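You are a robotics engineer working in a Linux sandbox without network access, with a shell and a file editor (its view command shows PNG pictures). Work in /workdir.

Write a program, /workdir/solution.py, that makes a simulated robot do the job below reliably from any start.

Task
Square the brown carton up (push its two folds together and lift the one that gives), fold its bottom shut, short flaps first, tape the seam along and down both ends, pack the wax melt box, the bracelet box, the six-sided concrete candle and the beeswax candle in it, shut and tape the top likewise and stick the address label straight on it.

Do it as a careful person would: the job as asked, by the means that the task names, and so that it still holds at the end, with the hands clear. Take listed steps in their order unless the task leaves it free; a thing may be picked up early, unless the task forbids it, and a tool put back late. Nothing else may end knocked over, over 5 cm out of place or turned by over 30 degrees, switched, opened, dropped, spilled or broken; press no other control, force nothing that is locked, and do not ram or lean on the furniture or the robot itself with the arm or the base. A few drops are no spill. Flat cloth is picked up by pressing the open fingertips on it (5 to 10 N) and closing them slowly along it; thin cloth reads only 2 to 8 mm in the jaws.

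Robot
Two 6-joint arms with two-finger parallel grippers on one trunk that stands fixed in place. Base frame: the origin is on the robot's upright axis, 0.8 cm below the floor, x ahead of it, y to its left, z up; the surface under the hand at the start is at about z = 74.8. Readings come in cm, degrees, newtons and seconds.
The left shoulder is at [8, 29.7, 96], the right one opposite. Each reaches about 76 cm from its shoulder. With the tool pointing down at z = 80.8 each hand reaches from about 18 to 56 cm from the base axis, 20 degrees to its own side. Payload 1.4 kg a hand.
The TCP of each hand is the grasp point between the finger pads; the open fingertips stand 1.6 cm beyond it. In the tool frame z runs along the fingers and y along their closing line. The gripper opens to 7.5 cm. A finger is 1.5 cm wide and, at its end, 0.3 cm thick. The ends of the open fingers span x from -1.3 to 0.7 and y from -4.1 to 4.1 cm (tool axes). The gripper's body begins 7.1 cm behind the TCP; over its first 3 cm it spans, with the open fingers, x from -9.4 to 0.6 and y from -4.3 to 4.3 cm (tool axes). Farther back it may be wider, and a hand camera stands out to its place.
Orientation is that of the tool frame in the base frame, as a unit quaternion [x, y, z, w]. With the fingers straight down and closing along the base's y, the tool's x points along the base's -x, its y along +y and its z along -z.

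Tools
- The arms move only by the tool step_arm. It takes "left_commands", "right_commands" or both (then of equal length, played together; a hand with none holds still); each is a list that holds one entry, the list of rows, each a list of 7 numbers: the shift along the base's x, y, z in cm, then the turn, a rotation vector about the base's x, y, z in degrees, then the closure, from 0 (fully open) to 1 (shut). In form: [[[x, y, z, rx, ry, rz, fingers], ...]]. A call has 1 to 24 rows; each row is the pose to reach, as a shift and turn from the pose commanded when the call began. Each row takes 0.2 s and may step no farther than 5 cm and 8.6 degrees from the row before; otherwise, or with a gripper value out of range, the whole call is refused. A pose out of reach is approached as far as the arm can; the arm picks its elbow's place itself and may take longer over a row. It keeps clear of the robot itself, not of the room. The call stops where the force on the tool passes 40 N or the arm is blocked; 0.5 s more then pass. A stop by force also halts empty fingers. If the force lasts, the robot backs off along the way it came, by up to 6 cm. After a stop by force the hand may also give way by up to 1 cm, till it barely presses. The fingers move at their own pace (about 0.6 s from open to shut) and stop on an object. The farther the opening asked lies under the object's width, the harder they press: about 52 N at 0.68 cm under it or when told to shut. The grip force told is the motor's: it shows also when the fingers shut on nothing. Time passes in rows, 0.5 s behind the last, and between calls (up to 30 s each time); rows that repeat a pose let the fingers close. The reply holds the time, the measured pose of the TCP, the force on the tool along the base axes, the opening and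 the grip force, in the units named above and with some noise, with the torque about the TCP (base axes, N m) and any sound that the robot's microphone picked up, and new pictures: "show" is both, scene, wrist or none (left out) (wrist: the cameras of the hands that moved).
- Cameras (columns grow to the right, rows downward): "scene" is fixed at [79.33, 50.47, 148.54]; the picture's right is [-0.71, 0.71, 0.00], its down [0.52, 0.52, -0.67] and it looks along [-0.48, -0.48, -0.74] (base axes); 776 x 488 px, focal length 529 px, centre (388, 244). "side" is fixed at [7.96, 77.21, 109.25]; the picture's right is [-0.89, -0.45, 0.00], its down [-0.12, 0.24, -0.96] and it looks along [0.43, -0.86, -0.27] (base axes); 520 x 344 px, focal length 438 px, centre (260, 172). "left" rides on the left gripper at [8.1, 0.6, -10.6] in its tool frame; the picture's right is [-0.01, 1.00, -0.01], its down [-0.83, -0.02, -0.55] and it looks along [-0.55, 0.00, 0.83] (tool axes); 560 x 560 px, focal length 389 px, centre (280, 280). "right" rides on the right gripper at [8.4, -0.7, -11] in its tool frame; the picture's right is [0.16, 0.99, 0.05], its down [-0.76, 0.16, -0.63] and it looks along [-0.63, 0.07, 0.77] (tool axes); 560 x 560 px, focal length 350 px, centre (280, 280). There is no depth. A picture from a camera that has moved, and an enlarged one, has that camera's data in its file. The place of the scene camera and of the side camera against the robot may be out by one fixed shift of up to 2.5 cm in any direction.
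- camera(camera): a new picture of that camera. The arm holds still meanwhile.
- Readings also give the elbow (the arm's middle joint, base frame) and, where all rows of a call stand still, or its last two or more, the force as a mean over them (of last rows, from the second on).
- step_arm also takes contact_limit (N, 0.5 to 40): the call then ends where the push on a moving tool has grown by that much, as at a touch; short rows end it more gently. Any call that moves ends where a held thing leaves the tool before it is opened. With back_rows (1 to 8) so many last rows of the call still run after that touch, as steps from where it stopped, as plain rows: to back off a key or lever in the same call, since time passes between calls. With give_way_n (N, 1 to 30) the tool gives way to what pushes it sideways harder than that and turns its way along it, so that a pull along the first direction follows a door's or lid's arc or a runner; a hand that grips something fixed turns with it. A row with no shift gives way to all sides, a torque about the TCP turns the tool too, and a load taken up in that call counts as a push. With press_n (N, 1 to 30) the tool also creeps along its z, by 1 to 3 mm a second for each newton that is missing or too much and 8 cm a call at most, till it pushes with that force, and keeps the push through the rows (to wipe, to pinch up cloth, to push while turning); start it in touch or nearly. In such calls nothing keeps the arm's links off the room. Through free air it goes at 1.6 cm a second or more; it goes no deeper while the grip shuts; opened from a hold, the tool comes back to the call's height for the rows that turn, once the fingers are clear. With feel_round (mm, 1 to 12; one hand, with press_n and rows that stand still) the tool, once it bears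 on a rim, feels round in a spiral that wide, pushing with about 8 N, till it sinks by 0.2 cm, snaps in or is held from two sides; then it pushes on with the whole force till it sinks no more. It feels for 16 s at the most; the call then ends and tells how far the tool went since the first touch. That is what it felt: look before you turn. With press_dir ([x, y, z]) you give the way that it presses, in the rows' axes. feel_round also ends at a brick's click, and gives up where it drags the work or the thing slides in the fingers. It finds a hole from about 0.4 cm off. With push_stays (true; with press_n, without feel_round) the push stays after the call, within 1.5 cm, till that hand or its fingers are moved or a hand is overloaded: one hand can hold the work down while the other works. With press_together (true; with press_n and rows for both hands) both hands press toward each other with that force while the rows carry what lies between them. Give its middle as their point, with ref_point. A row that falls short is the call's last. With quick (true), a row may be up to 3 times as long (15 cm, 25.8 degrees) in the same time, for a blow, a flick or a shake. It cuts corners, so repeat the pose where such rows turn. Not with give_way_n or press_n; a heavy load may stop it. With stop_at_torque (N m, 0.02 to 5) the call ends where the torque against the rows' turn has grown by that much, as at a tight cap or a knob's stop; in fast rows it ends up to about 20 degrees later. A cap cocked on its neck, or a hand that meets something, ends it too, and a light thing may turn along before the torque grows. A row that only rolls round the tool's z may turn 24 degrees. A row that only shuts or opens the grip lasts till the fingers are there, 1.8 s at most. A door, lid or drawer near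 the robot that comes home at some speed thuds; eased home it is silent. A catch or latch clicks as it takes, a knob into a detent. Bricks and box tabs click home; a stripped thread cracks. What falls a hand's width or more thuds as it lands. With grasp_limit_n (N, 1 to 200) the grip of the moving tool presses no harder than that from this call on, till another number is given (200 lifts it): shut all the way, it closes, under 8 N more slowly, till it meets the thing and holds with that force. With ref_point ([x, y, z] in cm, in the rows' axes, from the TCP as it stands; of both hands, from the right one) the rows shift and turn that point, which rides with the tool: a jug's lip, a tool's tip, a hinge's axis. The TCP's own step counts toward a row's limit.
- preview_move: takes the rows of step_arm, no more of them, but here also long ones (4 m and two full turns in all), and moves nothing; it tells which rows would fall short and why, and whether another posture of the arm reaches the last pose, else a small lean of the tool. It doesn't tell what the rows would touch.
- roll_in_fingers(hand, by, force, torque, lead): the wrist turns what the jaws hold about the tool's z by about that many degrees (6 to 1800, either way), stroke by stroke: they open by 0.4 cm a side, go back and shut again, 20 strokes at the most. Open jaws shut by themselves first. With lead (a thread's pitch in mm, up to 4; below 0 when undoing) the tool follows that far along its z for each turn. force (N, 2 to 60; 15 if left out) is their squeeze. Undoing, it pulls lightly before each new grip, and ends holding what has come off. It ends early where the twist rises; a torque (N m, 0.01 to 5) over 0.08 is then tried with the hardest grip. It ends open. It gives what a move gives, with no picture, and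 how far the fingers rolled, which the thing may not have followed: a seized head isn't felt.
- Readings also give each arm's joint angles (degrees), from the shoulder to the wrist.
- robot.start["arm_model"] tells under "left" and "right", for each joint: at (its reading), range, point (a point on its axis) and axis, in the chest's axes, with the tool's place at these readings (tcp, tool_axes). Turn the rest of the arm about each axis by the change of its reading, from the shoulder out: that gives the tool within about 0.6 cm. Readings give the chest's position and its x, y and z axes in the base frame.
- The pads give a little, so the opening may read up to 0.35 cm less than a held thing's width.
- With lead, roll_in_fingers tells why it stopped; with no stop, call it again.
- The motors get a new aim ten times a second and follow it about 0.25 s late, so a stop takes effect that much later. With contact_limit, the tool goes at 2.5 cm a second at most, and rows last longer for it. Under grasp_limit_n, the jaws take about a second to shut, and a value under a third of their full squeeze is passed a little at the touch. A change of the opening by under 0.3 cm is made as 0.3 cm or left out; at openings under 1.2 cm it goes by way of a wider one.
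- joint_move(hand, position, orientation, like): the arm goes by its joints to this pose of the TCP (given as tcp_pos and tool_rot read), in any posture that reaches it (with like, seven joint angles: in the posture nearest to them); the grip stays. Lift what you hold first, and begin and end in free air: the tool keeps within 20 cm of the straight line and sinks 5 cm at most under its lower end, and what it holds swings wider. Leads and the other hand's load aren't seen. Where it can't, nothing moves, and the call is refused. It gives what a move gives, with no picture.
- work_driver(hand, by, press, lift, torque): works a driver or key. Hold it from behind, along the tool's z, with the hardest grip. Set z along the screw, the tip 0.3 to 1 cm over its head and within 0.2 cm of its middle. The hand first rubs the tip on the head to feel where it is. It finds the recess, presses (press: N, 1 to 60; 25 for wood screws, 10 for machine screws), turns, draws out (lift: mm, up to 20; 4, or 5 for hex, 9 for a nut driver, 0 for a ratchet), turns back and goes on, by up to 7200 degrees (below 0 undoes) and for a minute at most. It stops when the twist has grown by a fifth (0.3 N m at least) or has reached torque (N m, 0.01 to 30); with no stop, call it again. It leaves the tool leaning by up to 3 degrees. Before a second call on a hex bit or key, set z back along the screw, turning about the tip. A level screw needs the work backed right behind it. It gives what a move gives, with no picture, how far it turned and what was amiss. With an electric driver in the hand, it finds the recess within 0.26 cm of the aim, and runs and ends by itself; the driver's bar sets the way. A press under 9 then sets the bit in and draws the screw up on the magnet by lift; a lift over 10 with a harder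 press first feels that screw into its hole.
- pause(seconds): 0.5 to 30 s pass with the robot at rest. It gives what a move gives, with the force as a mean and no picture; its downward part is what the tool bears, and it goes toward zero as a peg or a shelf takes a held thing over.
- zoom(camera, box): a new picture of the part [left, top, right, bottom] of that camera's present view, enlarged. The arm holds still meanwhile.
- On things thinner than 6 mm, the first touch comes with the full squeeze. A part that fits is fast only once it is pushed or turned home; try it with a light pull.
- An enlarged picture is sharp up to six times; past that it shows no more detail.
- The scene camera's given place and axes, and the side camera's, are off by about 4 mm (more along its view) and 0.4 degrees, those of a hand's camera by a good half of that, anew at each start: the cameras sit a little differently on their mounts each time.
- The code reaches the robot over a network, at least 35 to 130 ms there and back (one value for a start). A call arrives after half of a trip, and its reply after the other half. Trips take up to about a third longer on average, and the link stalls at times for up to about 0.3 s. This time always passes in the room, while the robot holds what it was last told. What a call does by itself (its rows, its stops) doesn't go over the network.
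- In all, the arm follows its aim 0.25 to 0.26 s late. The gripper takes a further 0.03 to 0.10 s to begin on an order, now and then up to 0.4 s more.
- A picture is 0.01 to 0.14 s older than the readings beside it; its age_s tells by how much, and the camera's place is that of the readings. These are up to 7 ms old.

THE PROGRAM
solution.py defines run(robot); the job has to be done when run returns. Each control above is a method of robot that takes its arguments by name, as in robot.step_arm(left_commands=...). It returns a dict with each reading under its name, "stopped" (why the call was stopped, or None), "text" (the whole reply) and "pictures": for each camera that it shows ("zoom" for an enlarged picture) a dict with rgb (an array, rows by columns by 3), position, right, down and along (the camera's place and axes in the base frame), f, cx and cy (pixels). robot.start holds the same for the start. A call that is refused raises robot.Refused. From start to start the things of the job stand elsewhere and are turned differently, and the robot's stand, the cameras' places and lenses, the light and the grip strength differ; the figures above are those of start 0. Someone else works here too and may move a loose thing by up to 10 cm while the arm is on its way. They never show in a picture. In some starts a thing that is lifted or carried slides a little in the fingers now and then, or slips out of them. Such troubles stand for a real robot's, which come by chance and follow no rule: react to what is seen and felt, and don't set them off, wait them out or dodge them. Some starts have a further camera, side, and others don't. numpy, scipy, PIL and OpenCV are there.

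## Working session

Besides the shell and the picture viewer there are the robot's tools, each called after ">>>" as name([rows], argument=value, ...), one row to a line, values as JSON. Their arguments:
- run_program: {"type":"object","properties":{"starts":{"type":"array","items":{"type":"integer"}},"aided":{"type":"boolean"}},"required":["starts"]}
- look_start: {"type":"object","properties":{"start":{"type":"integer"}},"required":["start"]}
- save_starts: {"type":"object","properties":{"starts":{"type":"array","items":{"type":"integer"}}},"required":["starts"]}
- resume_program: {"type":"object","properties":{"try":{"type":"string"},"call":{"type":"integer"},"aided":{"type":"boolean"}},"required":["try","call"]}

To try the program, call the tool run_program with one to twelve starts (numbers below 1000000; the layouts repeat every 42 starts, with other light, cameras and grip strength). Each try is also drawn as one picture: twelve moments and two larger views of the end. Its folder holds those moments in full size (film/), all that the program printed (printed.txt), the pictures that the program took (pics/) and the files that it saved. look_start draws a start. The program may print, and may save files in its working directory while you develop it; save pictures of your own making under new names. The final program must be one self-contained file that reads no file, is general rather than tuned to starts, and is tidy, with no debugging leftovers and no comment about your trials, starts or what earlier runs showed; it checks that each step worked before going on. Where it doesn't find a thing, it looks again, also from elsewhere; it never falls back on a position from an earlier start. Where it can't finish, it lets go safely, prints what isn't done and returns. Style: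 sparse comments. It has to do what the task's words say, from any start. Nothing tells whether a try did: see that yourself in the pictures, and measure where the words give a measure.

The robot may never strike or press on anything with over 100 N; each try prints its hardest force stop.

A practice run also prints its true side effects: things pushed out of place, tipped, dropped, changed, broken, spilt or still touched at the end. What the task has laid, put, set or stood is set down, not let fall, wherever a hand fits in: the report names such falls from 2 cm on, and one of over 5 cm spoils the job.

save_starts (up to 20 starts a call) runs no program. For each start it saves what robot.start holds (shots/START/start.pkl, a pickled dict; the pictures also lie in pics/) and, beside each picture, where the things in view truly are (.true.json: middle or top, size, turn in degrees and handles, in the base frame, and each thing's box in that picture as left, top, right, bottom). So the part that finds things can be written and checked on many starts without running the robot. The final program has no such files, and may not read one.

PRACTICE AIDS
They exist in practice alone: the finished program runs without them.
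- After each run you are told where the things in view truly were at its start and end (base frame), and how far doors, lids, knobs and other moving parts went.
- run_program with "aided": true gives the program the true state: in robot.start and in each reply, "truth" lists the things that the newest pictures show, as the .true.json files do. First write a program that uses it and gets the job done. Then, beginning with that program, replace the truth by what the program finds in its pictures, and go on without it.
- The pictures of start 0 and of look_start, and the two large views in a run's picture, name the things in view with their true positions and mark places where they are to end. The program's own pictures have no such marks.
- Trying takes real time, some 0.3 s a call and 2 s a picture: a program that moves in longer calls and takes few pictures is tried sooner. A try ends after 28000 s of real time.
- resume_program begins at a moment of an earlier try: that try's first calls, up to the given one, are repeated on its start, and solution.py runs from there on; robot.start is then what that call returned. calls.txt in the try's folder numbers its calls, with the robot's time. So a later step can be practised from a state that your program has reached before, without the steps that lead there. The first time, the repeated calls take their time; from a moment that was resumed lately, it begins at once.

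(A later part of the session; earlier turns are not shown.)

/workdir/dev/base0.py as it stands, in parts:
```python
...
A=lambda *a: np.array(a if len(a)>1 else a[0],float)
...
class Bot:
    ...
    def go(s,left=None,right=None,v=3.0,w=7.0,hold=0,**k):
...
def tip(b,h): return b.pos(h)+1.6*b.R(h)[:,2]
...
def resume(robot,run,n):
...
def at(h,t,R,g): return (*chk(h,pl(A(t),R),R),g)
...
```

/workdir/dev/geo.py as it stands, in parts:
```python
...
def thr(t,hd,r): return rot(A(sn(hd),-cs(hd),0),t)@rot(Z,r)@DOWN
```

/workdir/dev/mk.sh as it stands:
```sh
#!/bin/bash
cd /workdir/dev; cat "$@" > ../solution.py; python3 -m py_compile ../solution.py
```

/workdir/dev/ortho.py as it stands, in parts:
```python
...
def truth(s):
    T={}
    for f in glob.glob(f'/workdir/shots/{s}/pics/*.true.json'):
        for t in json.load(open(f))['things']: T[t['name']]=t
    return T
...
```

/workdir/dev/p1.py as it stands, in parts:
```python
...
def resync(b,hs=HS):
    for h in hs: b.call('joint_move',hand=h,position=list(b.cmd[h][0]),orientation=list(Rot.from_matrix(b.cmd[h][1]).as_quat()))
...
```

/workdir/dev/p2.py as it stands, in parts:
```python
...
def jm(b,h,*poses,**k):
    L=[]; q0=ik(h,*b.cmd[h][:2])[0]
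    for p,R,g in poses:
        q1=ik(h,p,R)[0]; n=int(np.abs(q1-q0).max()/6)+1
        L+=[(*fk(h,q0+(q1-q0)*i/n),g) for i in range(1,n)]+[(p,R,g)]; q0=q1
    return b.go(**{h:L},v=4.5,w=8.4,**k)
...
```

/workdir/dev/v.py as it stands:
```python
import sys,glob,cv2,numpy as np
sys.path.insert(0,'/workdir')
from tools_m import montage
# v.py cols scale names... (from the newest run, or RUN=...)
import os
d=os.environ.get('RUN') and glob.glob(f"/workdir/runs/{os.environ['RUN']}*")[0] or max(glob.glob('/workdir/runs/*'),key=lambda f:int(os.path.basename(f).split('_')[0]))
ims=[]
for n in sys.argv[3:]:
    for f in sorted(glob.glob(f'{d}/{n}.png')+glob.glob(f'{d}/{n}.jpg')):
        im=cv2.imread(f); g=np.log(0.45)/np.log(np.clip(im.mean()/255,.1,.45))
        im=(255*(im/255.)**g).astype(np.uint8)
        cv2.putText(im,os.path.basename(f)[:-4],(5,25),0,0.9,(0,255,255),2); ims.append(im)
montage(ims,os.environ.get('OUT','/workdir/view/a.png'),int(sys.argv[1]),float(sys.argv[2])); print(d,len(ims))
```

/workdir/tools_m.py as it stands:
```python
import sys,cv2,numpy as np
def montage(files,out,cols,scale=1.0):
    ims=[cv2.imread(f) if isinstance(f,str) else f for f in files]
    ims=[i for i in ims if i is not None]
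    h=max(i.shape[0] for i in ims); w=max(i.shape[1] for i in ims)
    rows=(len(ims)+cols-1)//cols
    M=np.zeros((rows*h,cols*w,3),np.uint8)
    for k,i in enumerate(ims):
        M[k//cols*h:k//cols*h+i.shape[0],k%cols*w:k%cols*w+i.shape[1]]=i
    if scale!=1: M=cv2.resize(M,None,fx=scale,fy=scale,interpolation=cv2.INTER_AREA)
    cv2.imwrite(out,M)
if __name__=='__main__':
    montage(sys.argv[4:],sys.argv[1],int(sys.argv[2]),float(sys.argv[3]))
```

>>> resume_program(try="034_start0", call=77, aided=true)

```text
start 0: the program ran to its end; ended at 272 s after 14 calls; force stops 0; side effects: parcel carton right bottom is still touched; parcel carton front bottom is still touched; picture: runs/035_start0/film.png
truly, at the start (base frame, cm): brown carton middle [42.5, 2.2, 75.0], turned -105.0 degrees; wax melt box middle [27.2, 27.2, 76.1], turned -126.0 degrees; brown carton inside top [37.9, 3.4, 82.6], turned -105.0 degrees; bracelet box middle [52.2, 29.0, 76.2], turned 141.0 degrees; six-sided concrete candle middle [38.9, 31.5, 77.0], turned 159.0 degrees; beeswax candle middle [33.1, 36.9, 78.6], turned -90.0 degrees; address label middle [43.3, -48.4, 82.3], turned -105.0 degrees; brown carton back bottom flap middle [29.7, -9.9, 75.9], turned to 0.0 degrees (shut 90.0, open 0.0); brown carton right bottom flap middle [29.3, -12.9, 75.2], turned to -0.0 degrees (shut 90.0, open 0.0); brown carton back wall middle [38.6, -12.3, 75.9], turned to 178.0 degrees (shut 90.0, open 0.0); brown carton front bottom flap middle [33.7, 4.5, 75.0], turned to 0.0 degrees (shut 90.0, open 0.0); brown carton left bottom flap middle [34.8, 7.4, 75.6], turned to 0.0 degrees (shut 90.0, open 0.0); brown carton left wall middle [43.3, 5.1, 75.6], turned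 to 2.0 degrees (shut 90.0, open 0.0); brown carton back top flap middle [47.4, -14.7, 75.9], turned to 0.0 degrees (shut 90.0, open 0.0); brown carton front top flap middle [51.3, -0.2, 75.0], turned to 0.0 degrees (shut 90.0, open 0.0); brown carton left top flap middle [51.7, 2.8, 75.6], turned to 0.0 degrees (shut 90.0, open 0.0)
truly, at the end (base frame, cm): brown carton middle [27.1, 17.0, 87.0], turned -131.0 degrees; wax melt box middle [27.2, 27.2, 76.1], turned -126.0 degrees; brown carton inside top [32.2, 12.5, 93.0], turned -131.0 degrees; bracelet box middle [52.8, 29.5, 76.2], turned 143.0 degrees; six-sided concrete candle middle [38.9, 31.5, 77.0], turned 159.0 degrees; beeswax candle middle [33.1, 36.9, 78.6], turned -90.0 degrees; address label middle [43.3, -48.4, 82.3], turned -105.0 degrees; brown carton back bottom flap middle [36.2, 8.4, 98.3], turned to 17.1 degrees (shut 90.0, open 0.0); brown carton back wall middle [38.2, 6.6, 89.6], turned to 91.8 degrees (shut 90.0, open 0.0); brown carton right bottom flap middle [27.6, 7.1, 93.0], turned to 93.8 degrees (shut 90.0, open 0.0); brown carton front bottom flap middle [29.3, 15.1, 92.9], turned to 90.4 degrees (shut 90.0, open 0.0); brown carton left bottom flap middle [36.5, 17.6, 93.0], turned to 92.4 degrees (shut 90.0, open 0.0); brown carton right wall middle [25.6, 3.8, 88.3], turned to 88.2 degrees (shut 90.0, open 0.0); brown carton left wall middle [39.7, 19.8, 88.3], turned to 88.2 degrees (shut 90.0, open 0.0); brown carton back top flap middle [39.4, 5.5, 80.6], turned to -1.3 degrees (shut 90.0, open 0.0); brown carton front top flap middle [29.0, 15.4, 78.3], turned to 14.1 degrees (shut 90.0, open 0.0)
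truly, parts that move: brown carton back bottom flap turns from 90 (shut) to 0 (open) degrees: 0 at the start, 0 to 37 on the way, 17.1 at the end; brown carton right bottom flap turns from 90 (shut) to 0 (open) degrees: -0 at the start, -0 to 93.8 on the way, 93.8 at the end; brown carton back wall turns from 90 (shut) to 0 (open) degrees: 178 at the start, 89.3 to 178 on the way, 91.8 at the end; brown carton front bottom flap turns from 90 (shut) to 0 (open) degrees: 0 at the start, 0 to 90.4 on the way, 90.4 at the end; brown carton left bottom flap turns from 90 (shut) to 0 (open) degrees: 0 at the start, 0 to 92.4 on the way, 92.4 at the end; brown carton left wall turns from 90 (shut) to 0 (open) degrees: 2 at the start, 2 to 90.7 on the way, 88.2 at the end; brown carton back top flap turns from 90 (shut) to 0 (open) degrees: 0 at the start, -1.3 to 1 on the way, -1.3 at the end; brown carton front top flap turns from 90 (shut) to 0 (open) degrees: 0 at the start, -1.6 to 18.7 on the way, 14.1 at the end
78 (0, 5.5, 0, 3) [39.7, 7.1, 87.7] -137.0 89 w 90.0 B [90, 90, 88, 3] T ['-', 0, 5, 1] F [0. 1. 8.] [9. 0. 1.]
79 (2, 5.5, 0, 7) [38.1, 8.8, 87.2] -137.0 84 w 90.0 B [90, 90, 90, 3] T ['-', 0, 15, 1] F [0. 1. 8.] [ 3. -1. -3.]
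80 (4.5, 5, 0, 7) [37.2, 9.7, 86.9] -137.0 79 w 90.0 B [90, 90, 90, 4] T ['-', 0, 14, 1] F [0. 1. 8.] [ 9. -3.  3.]
81 (4.5, 4, 2, 5) [36.2, 10.0, 87.0] -131.0 80 w 90.0 B [90, 90, 90, 15] T ['-', 0, 14, 1] F [-4.  5. 10.] [13. -5.  5.]
82 (5, 2.5, 4, 3) [34.2, 10.2, 87.2] -122.0 86 w 89.9 B [90, 90, 90, 25] T ['-', 0, 17, 1] F [-2.  4. 11.] [ 7. -7.  7.]
83 (5, 0.6, 6) [33.6, 10.5, 87.3] -123.0 88 w 90.7 B [90, 90, 90, 36] T ['-', 0, 19, 1] F [-4.  4.  9.] [  4. -11.  15.]
84 (4.5, 0.6, 8) [33.6, 10.5, 87.3] -123.0 88 w 90.7 B [90, 90, 90, 37] T ['-', 0, 19, 1] F [-3.  3.  9.] [ 7. -8. 15.]
IK!  left [ 36.  -6. 157. -42.  93.   1.] -7
IK!  left [ 36.   1. 150. -42.  93.   1.] 0
87 over [29.9, 14.4, 87.6] -131.0 90 w 88.2 B [90, 89, 86, 19] T ['-', 1, 19, -1] F [-4.  2.  3.] [ 1. -2.  3.]
IK!  left [ 31. -11. 162. -33.  81.  -2.] -12
88 press [27.1, 17.0, 87.0] -131.0 80 w 88.2 B [92, 94, 90, 17] T ['-', 1, 14, -1] F [ 4. -3.  8.] [-0. -1.  3.]
89 held [27.1, 17.0, 87.0] -131.0 80 w 88.2 B [92, 94, 90, 17] T ['-', 1, 14, -1] F [ 2. -3.  7.] [-7. -3. -3.]
CALL 91
```

```bash
cd /workdir; python3 dev/v.py 3 0.6 '?c' '?i'
```

```text
/workdir/runs/035_start0 4
```

View /workdir/view/a.png

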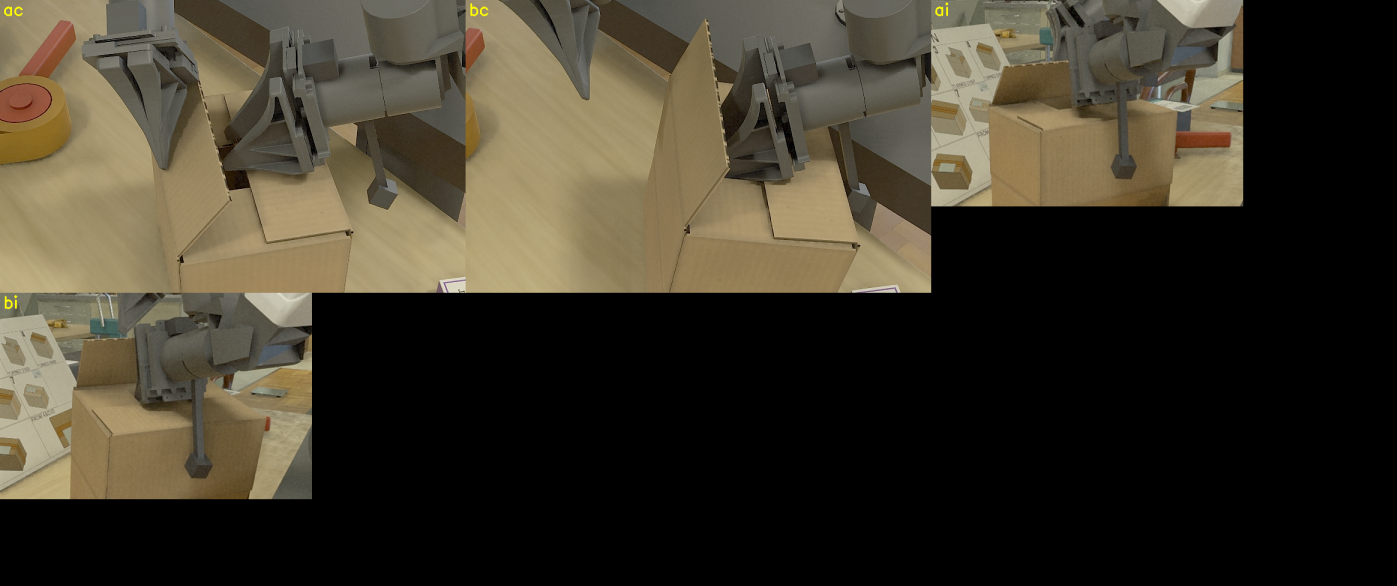

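```bash
cd /workdir; cat > dev/e13.py <<'E'
def run(robot):
    b=resume(robot,'022',14); b.zt=74.8
    RR=thr(10,25,0); b.go(right=at('right',A(45,-12,76.5),RR,1),v=1.5,hold=1)
    b.go(right=(None,None,1),hold=8,press_n=25,press_dir=[0,0,-1],push_stays=True)
    P=A(43,11,75.9)
    for name,R,d in (('vert',thr(0,0,0),Y),('+x20',thr(20,0,0),Y),('+x45',thr(45,0,0),Y),('-x20',thr(20,-90,90),X),('y20',thr(20,-90,0),X),('y40',thr(40,-90,0),X)):
        jm(b,'left',at('left',P+Z*6-4*d,R,1),at('left',P+Z*2-4*d,R,1))
        b.go(left=at('left',P+Z*2+2*d,R,1),v=.5,hold=3); F0=A(b.last['left_mean force'])
        b.go(left=at('left',P+Z*2-2*d,R,1),v=.5,hold=3); F1=A(b.last['left_mean force'])
        b.go(left=at('left',P+Z*.7-3*d,R,1),v=.5,hold=3); F2=A(b.last['left_mean force'])
        K=dict(press_n=10,press_dir=[0,0,-1])
        b.go(left=(None,None,1),hold=8,**K)
        b.go(left=at('left',P+Z*.7+6*d,R,1),v=.5,hold=3,**K); Fa=A(b.last['left_mean force']); ea=(tip(b,'left')-P-6*d)@d
        b.go(left=at('left',P+Z*.7-5*d,R,1),v=.6,hold=3,**K); Fb=A(b.last['left_mean force']); eb=(tip(b,'left')-P+5*d)@d
        print(name,(Fa-F0).round(1),(Fb-F1).round(1),'lag',round(ea,1),round(eb,1),b.truth['brown carton']['centre'],b.truth['brown carton']['yaw'])
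        b.go(left=at('left',P+Z*8-3*d,R,1),v=1.5); resync(b,['left'])
E
dev/mk.sh base0.py geo.py p1.py p2.py e13.py
```

```text
(no output)
```

>>> resume_program(try="022_start0", call=14, aided=true)

```text
start 0: the program ran to its end; ended at 186 s after 56 calls; force stops 0; side effects: parcel carton back is still touched; picture: runs/036_start0/film.png
truly, at the start (base frame, cm): brown carton middle [42.5, 2.2, 75.0], turned -105.0 degrees; wax melt box middle [27.2, 27.2, 76.1], turned -126.0 degrees; brown carton inside top [37.9, 3.4, 82.6], turned -105.0 degrees; bracelet box middle [52.2, 29.0, 76.2], turned 141.0 degrees; six-sided concrete candle middle [38.9, 31.5, 77.0], turned 159.0 degrees; beeswax candle middle [33.1, 36.9, 78.6], turned -90.0 degrees; address label middle [43.3, -48.4, 82.3], turned -105.0 degrees; brown carton back bottom flap middle [29.7, -9.9, 75.9], turned to 0.0 degrees (shut 90.0, open 0.0); brown carton right bottom flap middle [29.3, -12.9, 75.2], turned to -0.0 degrees (shut 90.0, open 0.0); brown carton back wall middle [38.6, -12.3, 75.9], turned to 178.0 degrees (shut 90.0, open 0.0); brown carton front bottom flap middle [33.7, 4.5, 75.0], turned to 0.0 degrees (shut 90.0, open 0.0); brown carton left bottom flap middle [34.8, 7.4, 75.6], turned to 0.0 degrees (shut 90.0, open 0.0); brown carton left wall middle [43.3, 5.1, 75.6], turned to 2.0 degrees (shut 90.0, open 0.0); brown carton back top flap middle [47.4, -14.7, 75.9], turned to 0.0 degrees (shut 90.0, open 0.0); brown carton front top flap middle [51.3, -0.2, 75.0], turned to 0.0 degrees (shut 90.0, open 0.0); brown carton left top flap middle [51.7, 2.8, 75.6], turned to 0.0 degrees (shut 90.0, open 0.0)
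truly, at the end (base frame, cm): brown carton middle [42.8, 9.2, 75.3], turned -81.0 degrees; wax melt box middle [27.2, 27.2, 76.1], turned -126.0 degrees; brown carton inside top [38.2, 8.2, 83.0], turned -81.0 degrees; bracelet box middle [52.2, 29.0, 76.2], turned 141.0 degrees; six-sided concrete candle middle [38.9, 31.5, 77.0], turned 159.0 degrees; beeswax candle middle [33.1, 36.9, 78.6], turned -90.0 degrees; address label middle [43.3, -48.4, 82.3], turned -105.0 degrees; brown carton back wall middle [45.1, -5.6, 75.7], turned to 178.0 degrees (shut 90.0, open 0.0); brown carton right bottom flap middle [36.9, -9.9, 75.0], turned to 0.1 degrees (shut 90.0, open 0.0); brown carton left wall middle [42.3, 12.2, 76.1], turned to 2.0 degrees (shut 90.0, open 0.0); brown carton back bottom flap middle [36.1, -7.1, 75.7], turned to 0.0 degrees (shut 90.0, open 0.0); brown carton left bottom flap middle [33.7, 10.8, 76.1], turned to 0.4 degrees (shut 90.0, open 0.0); brown carton back top flap middle [54.1, -4.2, 75.7], turned to 0.0 degrees (shut 90.0, open 0.0); brown carton front bottom flap middle [33.8, 7.8, 75.3], turned to -0.1 degrees (shut 90.0, open 0.0); brown carton left top flap middle [50.9, 13.5, 76.1], turned to 0.4 degrees (shut 90.0, open 0.0); brown carton front top flap middle [51.8, 10.6, 75.3], turned to -0.1 degrees (shut 90.0, open 0.0)
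truly, parts that move: brown carton back bottom flap turns from 90 (shut) to 0 (open) degrees: 0 at the start, 0 to 0 on the way, 0 at the end; brown carton right bottom flap turns from 90 (shut) to 0 (open) degrees: -0 at the start, -0 to 0.1 on the way, 0.1 at the end; brown carton back wall turns from 90 (shut) to 0 (open) degrees: 178 at the start, 178 to 178 on the way, 178 at the end; brown carton front bottom flap turns from 90 (shut) to 0 (open) degrees: 0 at the start, -0.1 to 0 on the way, -0.1 at the end; brown carton left bottom flap turns from 90 (shut) to 0 (open) degrees: 0 at the start, 0 to 0.4 on the way, 0.4 at the end; brown carton left wall turns from 90 (shut) to 0 (open) degrees: 2 at the start, 2 to 2 on the way, 2 at the end; brown carton back top flap turns from 90 (shut) to 0 (open) degrees: 0 at the start, 0 to 0 on the way, 0 at the end; brown carton front top flap turns from 90 (shut) to 0 (open) degrees: 0 at the start, -0.1 to 0.9 on the way, -0.1 at the end
vert [-2.5 -7.  15.2] [ 3.   5.8 11. ] lag -3.4 2.7 [45.0, 8.9, 75.3] -90.0
+x20 [-6.7 -4.  13.8] [ 2.7  5.5 10.3] lag -3.3 2.2 [45.0, 8.9, 75.3] -90.0
+x45 [-4.1  3.  16.8] [ 3.9 -0.9 10.8] lag -1.1 -1.3 [45.0, 9.0, 75.3] -90.0
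-x20 [-5.5  0.9 10.6] [ 2.9  5.  15.9] lag -1.9 4.8 [45.6, 8.9, 75.3] -91.0
y20 [-6.3  0.2 10.8] [ 1.5  4.3 15.8] lag -2.9 3.6 [43.0, 9.2, 75.3] -82.0
y40 [-0.5 -0.7 10.2] [ 0.1  0.7 15.5] lag -0.6 1.5 [42.8, 9.2, 75.3] -81.0
```

```bash
cd /workdir; ls dev runs | head -100
```

```text
dev:
base0.py
e1.py
e10.py
e11.py
e12.py
e13.py
e2.py
e3.py
e4.py
e5.py
e6.py
e7.py
e8.py
e9.py
geo.py
lg.py
m1.py
m2.py
mk.sh
ortho.py
p1.py
p2.py
t1.py
t2.py
t3.py
v.py

runs:
002_start8
003_start8
004_start11
005_start1
006_start1
007_start1
008_start1
009_start14
010_start14
011_start14
012_start14
013_start14
014_start12
015_start14
016_start14
017_start12
018_start12
019_start12
020_start0
021_start0
022_start0
023_start0
024_start0
025_start0
026_start0
027_start0
028_start0
029_start0
030_start0
031_start0
032_start0
033_start0
034_start0
035_start0
036_start0
```

```bash
cd /workdir; cat dev/base0.py; cat dev/geo.py
```

```text
import numpy as np, cv2, json, pickle, time
from scipy.spatial.transform import Rotation as Rot, Slerp
np.set_printoptions(precision=2,suppress=True,linewidth=200)
A=lambda *a: np.array(a if len(a)>1 else a[0],float)
def unit(v): v=np.asarray(v,float); return v/np.linalg.norm(v)
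def rot(axis,deg): return Rot.from_rotvec(unit(axis)*np.radians(deg)).as_matrix()
def rv(R): return np.degrees(Rot.from_matrix(R).as_rotvec())
def frame(z,y):
    z=unit(z); y=unit(A(y)-z*np.dot(y,z)); return np.column_stack([np.cross(y,z),y,z])
DOWN=frame([0,0,-1],[0,1,0])
X,Y,Z=np.eye(3)
class Bot:
    def __init__(s,robot,cmd=None):
        s.r=robot; s.last=robot.start; s.n=0
        s.cmd=cmd or {h:[A(s.last[h+'_tcp_pos']),Rot.from_quat(s.last[h+'_tool_rot']).as_matrix(),0.0] for h in('left','right')}
        s.truth={t['name']:t for t in s.last.get('truth',[])}
    def call(s,name,**k):
        r=getattr(s.r,name)(**k); s.n+=1
        if 'left_tcp_pos' in r or 'right_tcp_pos' in r: s.last={**s.last,**r}
        for t in r.get('truth',[]): s.truth[t['name']]=t
        return r
    def pos(s,h): return A(s.last[h+'_tcp_pos'])
    def R(s,h): return Rot.from_quat(s.last[h+'_tool_rot']).as_matrix()
    def go(s,left=None,right=None,v=3.0,w=7.0,hold=0,**k):
        # left/right: list of (p,R,g) waypoints, same count
        W={h:x for h,x in(('left',left),('right',right)) if x is not None}
        W={h:([x] if isinstance(x,tuple) else x) for h,x in W.items()}
        cur={h:list(s.cmd[h]) for h in W}; rows={h:[] for h in W}
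        for i in range(len(next(iter(W.values())))):
            tg={h:[cur[h][j] if W[h][i][j] is None else (A(W[h][i][j]) if j<2 else W[h][i][j]) for j in range(3)] for h in W}
            n=max(1,*[int(np.ceil(max(np.linalg.norm(tg[h][0]-cur[h][0])/v,np.linalg.norm(rv(tg[h][1]@cur[h][1].T))/w)-1e-6)) for h in W])
            for h in W:
                d=rv(tg[h][1]@cur[h][1].T)
                for j in range(1,n+1):
                    f=j/n
                    rows[h].append((cur[h][0]+f*(tg[h][0]-cur[h][0]),Rot.from_rotvec(np.radians(d*f)).as_matrix()@cur[h][1],tg[h][2]))
            cur=tg
        for h in W: rows[h]+=[rows[h][-1]]*hold
        N=len(next(iter(rows.values())))
        for a in range(0,N,24):
            kw={h+'_commands':[[[*map(float,p-s.cmd[h][0]),*map(float,rv(R@s.cmd[h][1].T)),float(g)] for p,R,g in rows[h][a:a+24]]] for h in W}
            kk=dict(k)
            if a+24<N: kk.pop('show',None)
            r=s.call('step_arm',**kw,**kk)
            for h in W: s.cmd[h]=list(rows[h][a:a+24][-1])
            with open('log.pkl','ab') as f: pickle.dump((s.n,{h:list(s.cmd[h]) for h in s.cmd},{k:v for k,v in r.items() if k!='pictures'}),f)
            for k_,v_ in r.items():
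                if 'reach' in k_ or 'sound' in k_ or 'heard' in k_: print(s.n,'!!',k_,v_)
            if r['stopped'] or any('out of reach' in k_ for k_ in r):
                print('STOPPED',r['stopped'])
                for h in W: s.cmd[h]=[s.pos(h),s.R(h),s.cmd[h][2]]
                break
        return r
    def rep(s,tag='',hs=('left','right')):
        for h in hs:
            print(s.n,tag,h[0],'p',s.pos(h),'e',s.pos(h)-s.cmd[h][0],'er',rv(s.R(h)@s.cmd[h][1].T).round(1),'F',A(s.last[h+'_contact_force']),'w',s.last[h+'_grip_width'],s.last[h+'_grip_force'],'q',A(s.last[h+'_joint angles'])[[0,1,3,4,5,6]].round(0))
    def pic(s,cam,name=None,box=None):
        r=s.call('zoom',camera=cam,box=box) if box is not None else s.call('camera',camera=cam)
        p=next(iter(r['pictures'].values()))
        if name: cv2.imwrite(name+'.png',p['rgb'][...,::-1])
        return p
    def zoom_at(s,cam,P,half,name):
        p=s.r.start['pictures'][cam] if cam in s.r.start.get('pictures',{}) else s.cams[cam]
        u,v=proj(p,P); d=np.dot(A(P)-p['position'],p['along']); r=half*p['f']/d
        return s.pic(cam,name,[max(0,int(u-r)),max(0,int(v-r*.63)),int(min(2*p['cx'],u+r)),int(min(2*p['cy'],v+r*.63))])
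def proj(p,P):
    d=np.asarray(P,float)-p['position']; z=d@p['along']
    return np.stack([p['cx']+p['f']*(d@p['right'])/z,p['cy']+p['f']*(d@p['down'])/z],-1)
def ray(p,uv):
    uv=np.asarray(uv,float)
    return (uv[...,:1]-p['cx'])/p['f']*p['right']+(uv[...,1:]-p['cy'])/p['f']*p['down']+p['along']
def onz(p,uv,z):
    d=ray(p,uv); return p['position']+d*((z-p['position'][2])/d[...,2:])
QLO=A(-145,-85,5,-85,5,-115); QHI=A(170,115,150,85,175,115)
def ik(h,p,R):
    sg=1 if h=='left' else -1
    x,y,z=R.T
    W=A(p)-4.4*x-16.63*z-A(6,30*sg,96)
    hd=np.arctan2(W[1],W[0]); e=A(np.cos(hd),np.sin(hd),0); n=A(-e[1],e[0],0)
    phi=np.arctan2(z@e,z[2]); 
    if phi<-np.pi/4: phi+=2*np.pi
    d=np.sin(phi)*e+np.cos(phi)*Z; up=np.cross(d,n)
    q5=90+sg*np.degrees(np.arcsin(np.clip(z@n,-1,1)))
    q6=-sg*np.degrees(np.arctan2(y@up,-(x@up)))
    r,hh=W@e-2-7.4*np.sin(phi),W[2]-7.4*np.cos(phi)
    D=np.hypot(r,hh); L1,L2=26.4,np.hypot(24.5,6)
    c=(D*D-L1*L1-L2*L2)/(2*L1*L2)
    over=max(0,D-L1-L2)
    bend=np.arccos(np.clip(c,-1,1))
    q2=np.degrees(np.arctan2(r,hh)-np.arctan2(L2*np.sin(bend),L1+L2*np.cos(bend)))
    q3=np.degrees(bend+np.arctan2(6,24.5))
    q=A(-sg*np.degrees(hd),q2,q3,np.degrees(phi)-q2-q3,q5,q6)
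    m=min(np.min(q-QLO),np.min(QHI-q),np.degrees(bend)-15-10*over)
    return q,m
def tr(b,tag=''):
    T=b.truth; o=[]
    c=T.get('brown carton')
    if c: o.append(f"C{c['centre']} y{c['yaw']} t{c['tilt']}")
    for n,t in sorted(T.items()):
        if 'now' in t: o.append(''.join(w[0] for w in n.split()[2:])+('k' if 'back' in n else '')+f"={t['now']:.0f}")
    print(b.n,tag,'t=%.1f'%b.last['time_s'],*o)
def snap(b,name,P,half=30,cam='scene'):
    b.truth={}
    p=b.zoom_at(cam,P,half,name); tr(b,name); return p
def tip(b,h): return b.pos(h)+1.6*b.R(h)[:,2]
pl=lambda t,R: t-1.6*R[:,2]
def servo(b,tg,n=3,tol=0.08,**k):
    # tg: {hand:(tip,R,g)}
    b.go(**{h:(pl(t,R),R,g) for h,(t,R,g) in tg.items()},hold=2,**k)
    for i in range(n):
        e={h:t-tip(b,h) for h,(t,R,g) in tg.items()}
        if max(np.abs(x).max() for x in e.values())<tol: break
        b.go(**{h:(b.cmd[h][0]+0.8*e[h],None,None) for h in tg},hold=2)
def touch(b,hs,d=-Z,f=5,step=0.25,n=16,verbose=False):
    F0={h:A(b.last[h+'_contact_force']) for h in hs}; out={}; log={h:[] for h in hs}
    for i in range(n):
        act=[h for h in hs if h not in out]
        if not act: break
        b.go(**{h:(b.cmd[h][0]+d*step,None,None) for h in act},hold=2)
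        for h in act:
            F=A(b.last[h+'_contact_force'])
            if i==1: F0[h]=F
            log[h].append((round(float(tip(b,h)@d),2),round(float(-F@d),1)))
            if i>1 and -(F-F0[h])@d>f: out[h]=tip(b,h)
    if verbose: print(log)
    return out

def fk(h,q,jac=False):
    sg=1 if h=='left' else -1
    P=A([6,30*sg,96],[8,30*sg,96],[8,30*sg,122.4],[32.5,30*sg,128.4],[39.9,30*sg,128.4],[43.4,30*sg,128.4],[56.53,30*sg,124.0])
    ax=A([0,0,-sg],[0,1,0],[0,1,0],[0,1,0],[0,0,sg],[-sg,0,0])
    R=A([0,0,1],[0,1,0],[-1,0,0]); d=A(q)-A(0,0,90,0,90,0)
    for i in range(6):
        M=rot(ax[i],d[i]); P[i+1:]=(P[i+1:]-P[i])@M.T+P[i]; ax[i+1:]=ax[i+1:]@M.T; R=M@R
    if jac: return np.vstack([np.cross(ax,P[6]-P[:6]).T/100,ax.T])
    return P[6],R
def wall(b):
    for n,t in b.truth.items():
        if 'left wall' in n or 'right wall' in n: return t['now']
        if 'back wall' in n: return round(180-t['now'],1)
KP=A(280,200,200,14,14,11)
def loaded(h,t,R,F):
    p=pl(t,R); q,m=ik(h,p,R); J=fk(h,q,True)
    tau=J.T@np.r_[F,np.cross(t-p,F)/100]
    return fk(h,q+np.degrees(tau/KP))
cs=lambda d: np.cos(np.radians(d)); sn=lambda d: np.sin(np.radians(d))
def load(f):
    L=[]
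    with open(f,'rb') as g:
        while 1:
            try: L.append(pickle.load(g))
            except EOFError: return L
def resume(robot,run,n):
    import glob
    b=Bot(robot)
    L=[x for x in load(glob.glob(f'/workdir/runs/{run}*/log.pkl')[0]) if x[0]<=n]
    b.cmd=L[-1][1]; b.n=n
    for x in L:
        b.last={**x[2],**b.last} if x is L[-1] else b.last
    b.truth={**{t['name']:t for x in L for t in x[2].get('truth',[])},**b.truth}
    s=int(glob.glob(f'/workdir/runs/{run}*')[0].split('start')[-1])
    st=pickle.load(open(f'/workdir/shots/{s}/start.pkl','rb')); b.cams=st['pictures']; b.r.start['pictures']=st['pictures']
    return b
def ang(b,n):
    t=b.truth.get('brown carton '+n); return t and t['now']
def gunR(d,p):
    gx=-A(d)*cs(p)-Z*sn(p); gy=-A(d)*sn(p)+Z*cs(p); return np.column_stack([gx,gy,np.cross(gx,gy)])
ROLLER=A(14.15,-5.05,0)
def grasp_tf(beta,xg,h=0):
    Rg=frame(A(sn(beta),0,-cs(beta)),Y); pg=A(xg,-1.7,h)
    return Rg,pg
def gun_pose(P,G,tf):
    Rg,pg=tf; return A(P)+G@(pg-ROLLER),G@Rg
def chk(h,p,R,tag=''):
    q,m=ik(h,p,R)
    if m<2: print('IK!',tag,h,q.round(),round(m))
    return p,R
def both(b,name,P,half=18):
    for cam in ('scene','side'): b.zoom_at(cam,P,half,name+cam[1])
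def roller(b,tf):
    Rg,pg=tf; G=b.R('right')@Rg.T; return b.pos('right')+G@(ROLLER-pg),G
def extra(r):
    for k,v in r.items():
        if k not in('pictures','truth','text','stopped','time_s') and not k.startswith(('left','right','chest')): print('  ++',k,v)
HS=('left','right'); SG={'left':1,'right':-1}
def tc(b,n=''): return A(b.truth[('brown carton '+n).strip()]['centre'])
def box_state(b,tag=''):
    C=b.truth['brown carton']; f=lambda n:(lambda v:'-' if v is None else int(round(v)))(ang(b,n))
    print(b.n,tag,C['centre'],C['yaw'],C['tilt'],'w',wall(b),'B',[f(s+' bottom flap') for s in('left','right','front','back')],'T',[f(s+' top flap') for s in('left','right','front','back')],'F',A(b.last['left_contact_force']).round(),A(b.last['right_contact_force']).round())
def tilted(d,t,y): return frame(-Z*cs(t)+A(d)*sn(t),y)
def push(h,t,R,F,g): 
    p,R2=loaded(h,A(t),R,A(F)); return (*chk(h,p,R2),g)
def at(h,t,R,g): return (*chk(h,pl(A(t),R),R),g)
def sideR(h,u,w,eps):
    s=SG[h]; a=np.cross(Z,u); wv=a*cs(w)-Z*sn(w)
    return frame(s*u*cs(eps)+wv*sn(eps),s*np.cross(u,wv))
def ikv(h,p,R):
    sg=SG[h]; x,y,z=R[...,0],R[...,1],R[...,2]; dot=lambda a,b:(a*b).sum(-1)
    W=p-4.4*x-16.63*z-A(6,30*sg,96)
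    hd=np.arctan2(W[...,1],W[...,0]); o=0*hd
    e=np.stack([np.cos(hd),np.sin(hd),o],-1); n=np.stack([-np.sin(hd),np.cos(hd),o],-1)
    phi=(np.arctan2(dot(z,e),z[...,2])+np.pi/4)%(2*np.pi)-np.pi/4
    up=np.cross(np.sin(phi)[...,None]*e+np.cos(phi)[...,None]*Z,n)
    r,hh=dot(W,e)-2-7.4*np.sin(phi),W[...,2]-7.4*np.cos(phi)
    D=np.hypot(r,hh); L1,L2=26.4,np.hypot(24.5,6)
    bend=np.arccos(np.clip((D*D-L1*L1-L2*L2)/(2*L1*L2),-1,1))
    q2=np.arctan2(r,hh)-np.arctan2(L2*np.sin(bend),L1+L2*np.cos(bend)); q3=bend+np.arctan2(6,24.5)
    q=np.degrees(np.stack([-sg*hd,q2,q3,phi-q2-q3,np.pi/2+sg*np.arcsin(np.clip(dot(z,n),-1,1)),-sg*np.arctan2(dot(y,up),-dot(x,up))],-1))
    return q,np.minimum(np.minimum(q-QLO,QHI-q).min(-1),np.degrees(bend)-15-10*np.maximum(0,D-L1-L2))
def hand_balls(g):
    o=3.75*(1-g); B=[]
    for s in (-1,1):
        for z,x0,t in ((0,-2.5,.9),(-1.9,-4,1.5),(-3,-5.4,2),(-4.2,-7,2.3),(-5.1,-9.4,2.3)):
            B+=[(x,s*(o+t*k),z,0) for x in np.linspace(x0,.5,2+int(-x0/3)) for k in ((0,1) if o else (1,))]
    B+=[(x,y,-6.7,1.5) for x in (-8.4,-4.6,-.9) for y in np.linspace(-1,1,3)*max(2.6,o+1.2)]
    B+=[(-4.4,0,z,2.9) for z in (-10,-13,-16,-19)]+[(x,0,-12,.6) for x in (0,2,4,6)]+[(8.4,0,-11.5,1.9)]
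    return A(B)
def balls(h,p,R,g):
    B=hand_balls(g); P=p[...,None,:]+np.einsum('...ij,kj->...ki',R,B[:,:3])
    q=np.radians(ikv(h,p,R)[0]); hd=-SG[h]*q[...,0]; e=np.stack([np.cos(hd),np.sin(hd),0*hd],-1)
    d=lambda a:np.sin(a)[...,None]*e+np.cos(a)[...,None]*Z
    W=p-4.4*R[...,0]-16.63*R[...,2]; phi=q[...,1:4].sum(-1)
    J4=W-7.4*d(phi); E=A(6,30*SG[h],96)+2*e+26.4*d(q[...,1])
    L=[W+7*d(phi-np.pi/2)]+[J4+(E-J4)*f for f in (0,.25,.5,.75)]
    return np.concatenate([P,np.stack(L,-2)],-2),np.r_[B[:,3],4.2,4.5,4,4,4]
def slab_dist(P,r,slabs):
    d=np.full(P.shape[:-1],99.)
    for c,R,half in slabs:
        q=np.abs((P-c)@R)-half
        d=np.minimum(d,np.linalg.norm(np.maximum(q,0),axis=-1)+np.minimum(q.max(-1),0))
    return (d-r).min(-1)
def carton_slabs(c,u,rim,ang):
    # c: foot centre; ang: left,right,front,back flap angles (None leaves one out)
    a=np.cross(Z,u); S=[(c-5*Z,np.eye(3),A(200,200,5))]
    for n,off,w,f in zip((u,-u,a,-a),(10.5,10.5,7.5,7.5),(7.5,7.5,10.5,10.5),ang):
        t=np.cross(Z,n); S.append((c-n*off+Z*rim/2,np.column_stack([n,t,Z]),A(.2,w,rim/2)))
        if f is not None:
            e=n*sn(f)+Z*cs(f); S.append((c-n*off+Z*rim+3.75*e,np.column_stack([np.cross(t,e),t,e]),A(.2,w,3.75)))
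    return S
def tool_grid(tmax=75,dt=7.5,dr=15):
    L=[]
    for t in np.arange(0,tmax+1,dt):
        for hd in np.linspace(0,360,max(1,int(360*sn(t)/dt)),endpoint=False):
            M=rot(A(sn(hd),-cs(hd),0),t)
            L+=[M@rot(Z,r)@DOWN for r in range(-180,180,dr)]
    return A(L)
def describe(R):
    z=R[:,2]; t=np.degrees(np.arccos(-z[2])); hd=np.degrees(np.arctan2(z[1],z[0])) if t>.1 else 0
    r=rv(rot(A(sn(hd),-cs(hd),0),t).T@R@DOWN.T)[2]; return round(t),round(hd),round(r)
def thr(t,hd,r): return rot(A(sn(hd),-cs(hd),0),t)@rot(Z,r)@DOWN
```

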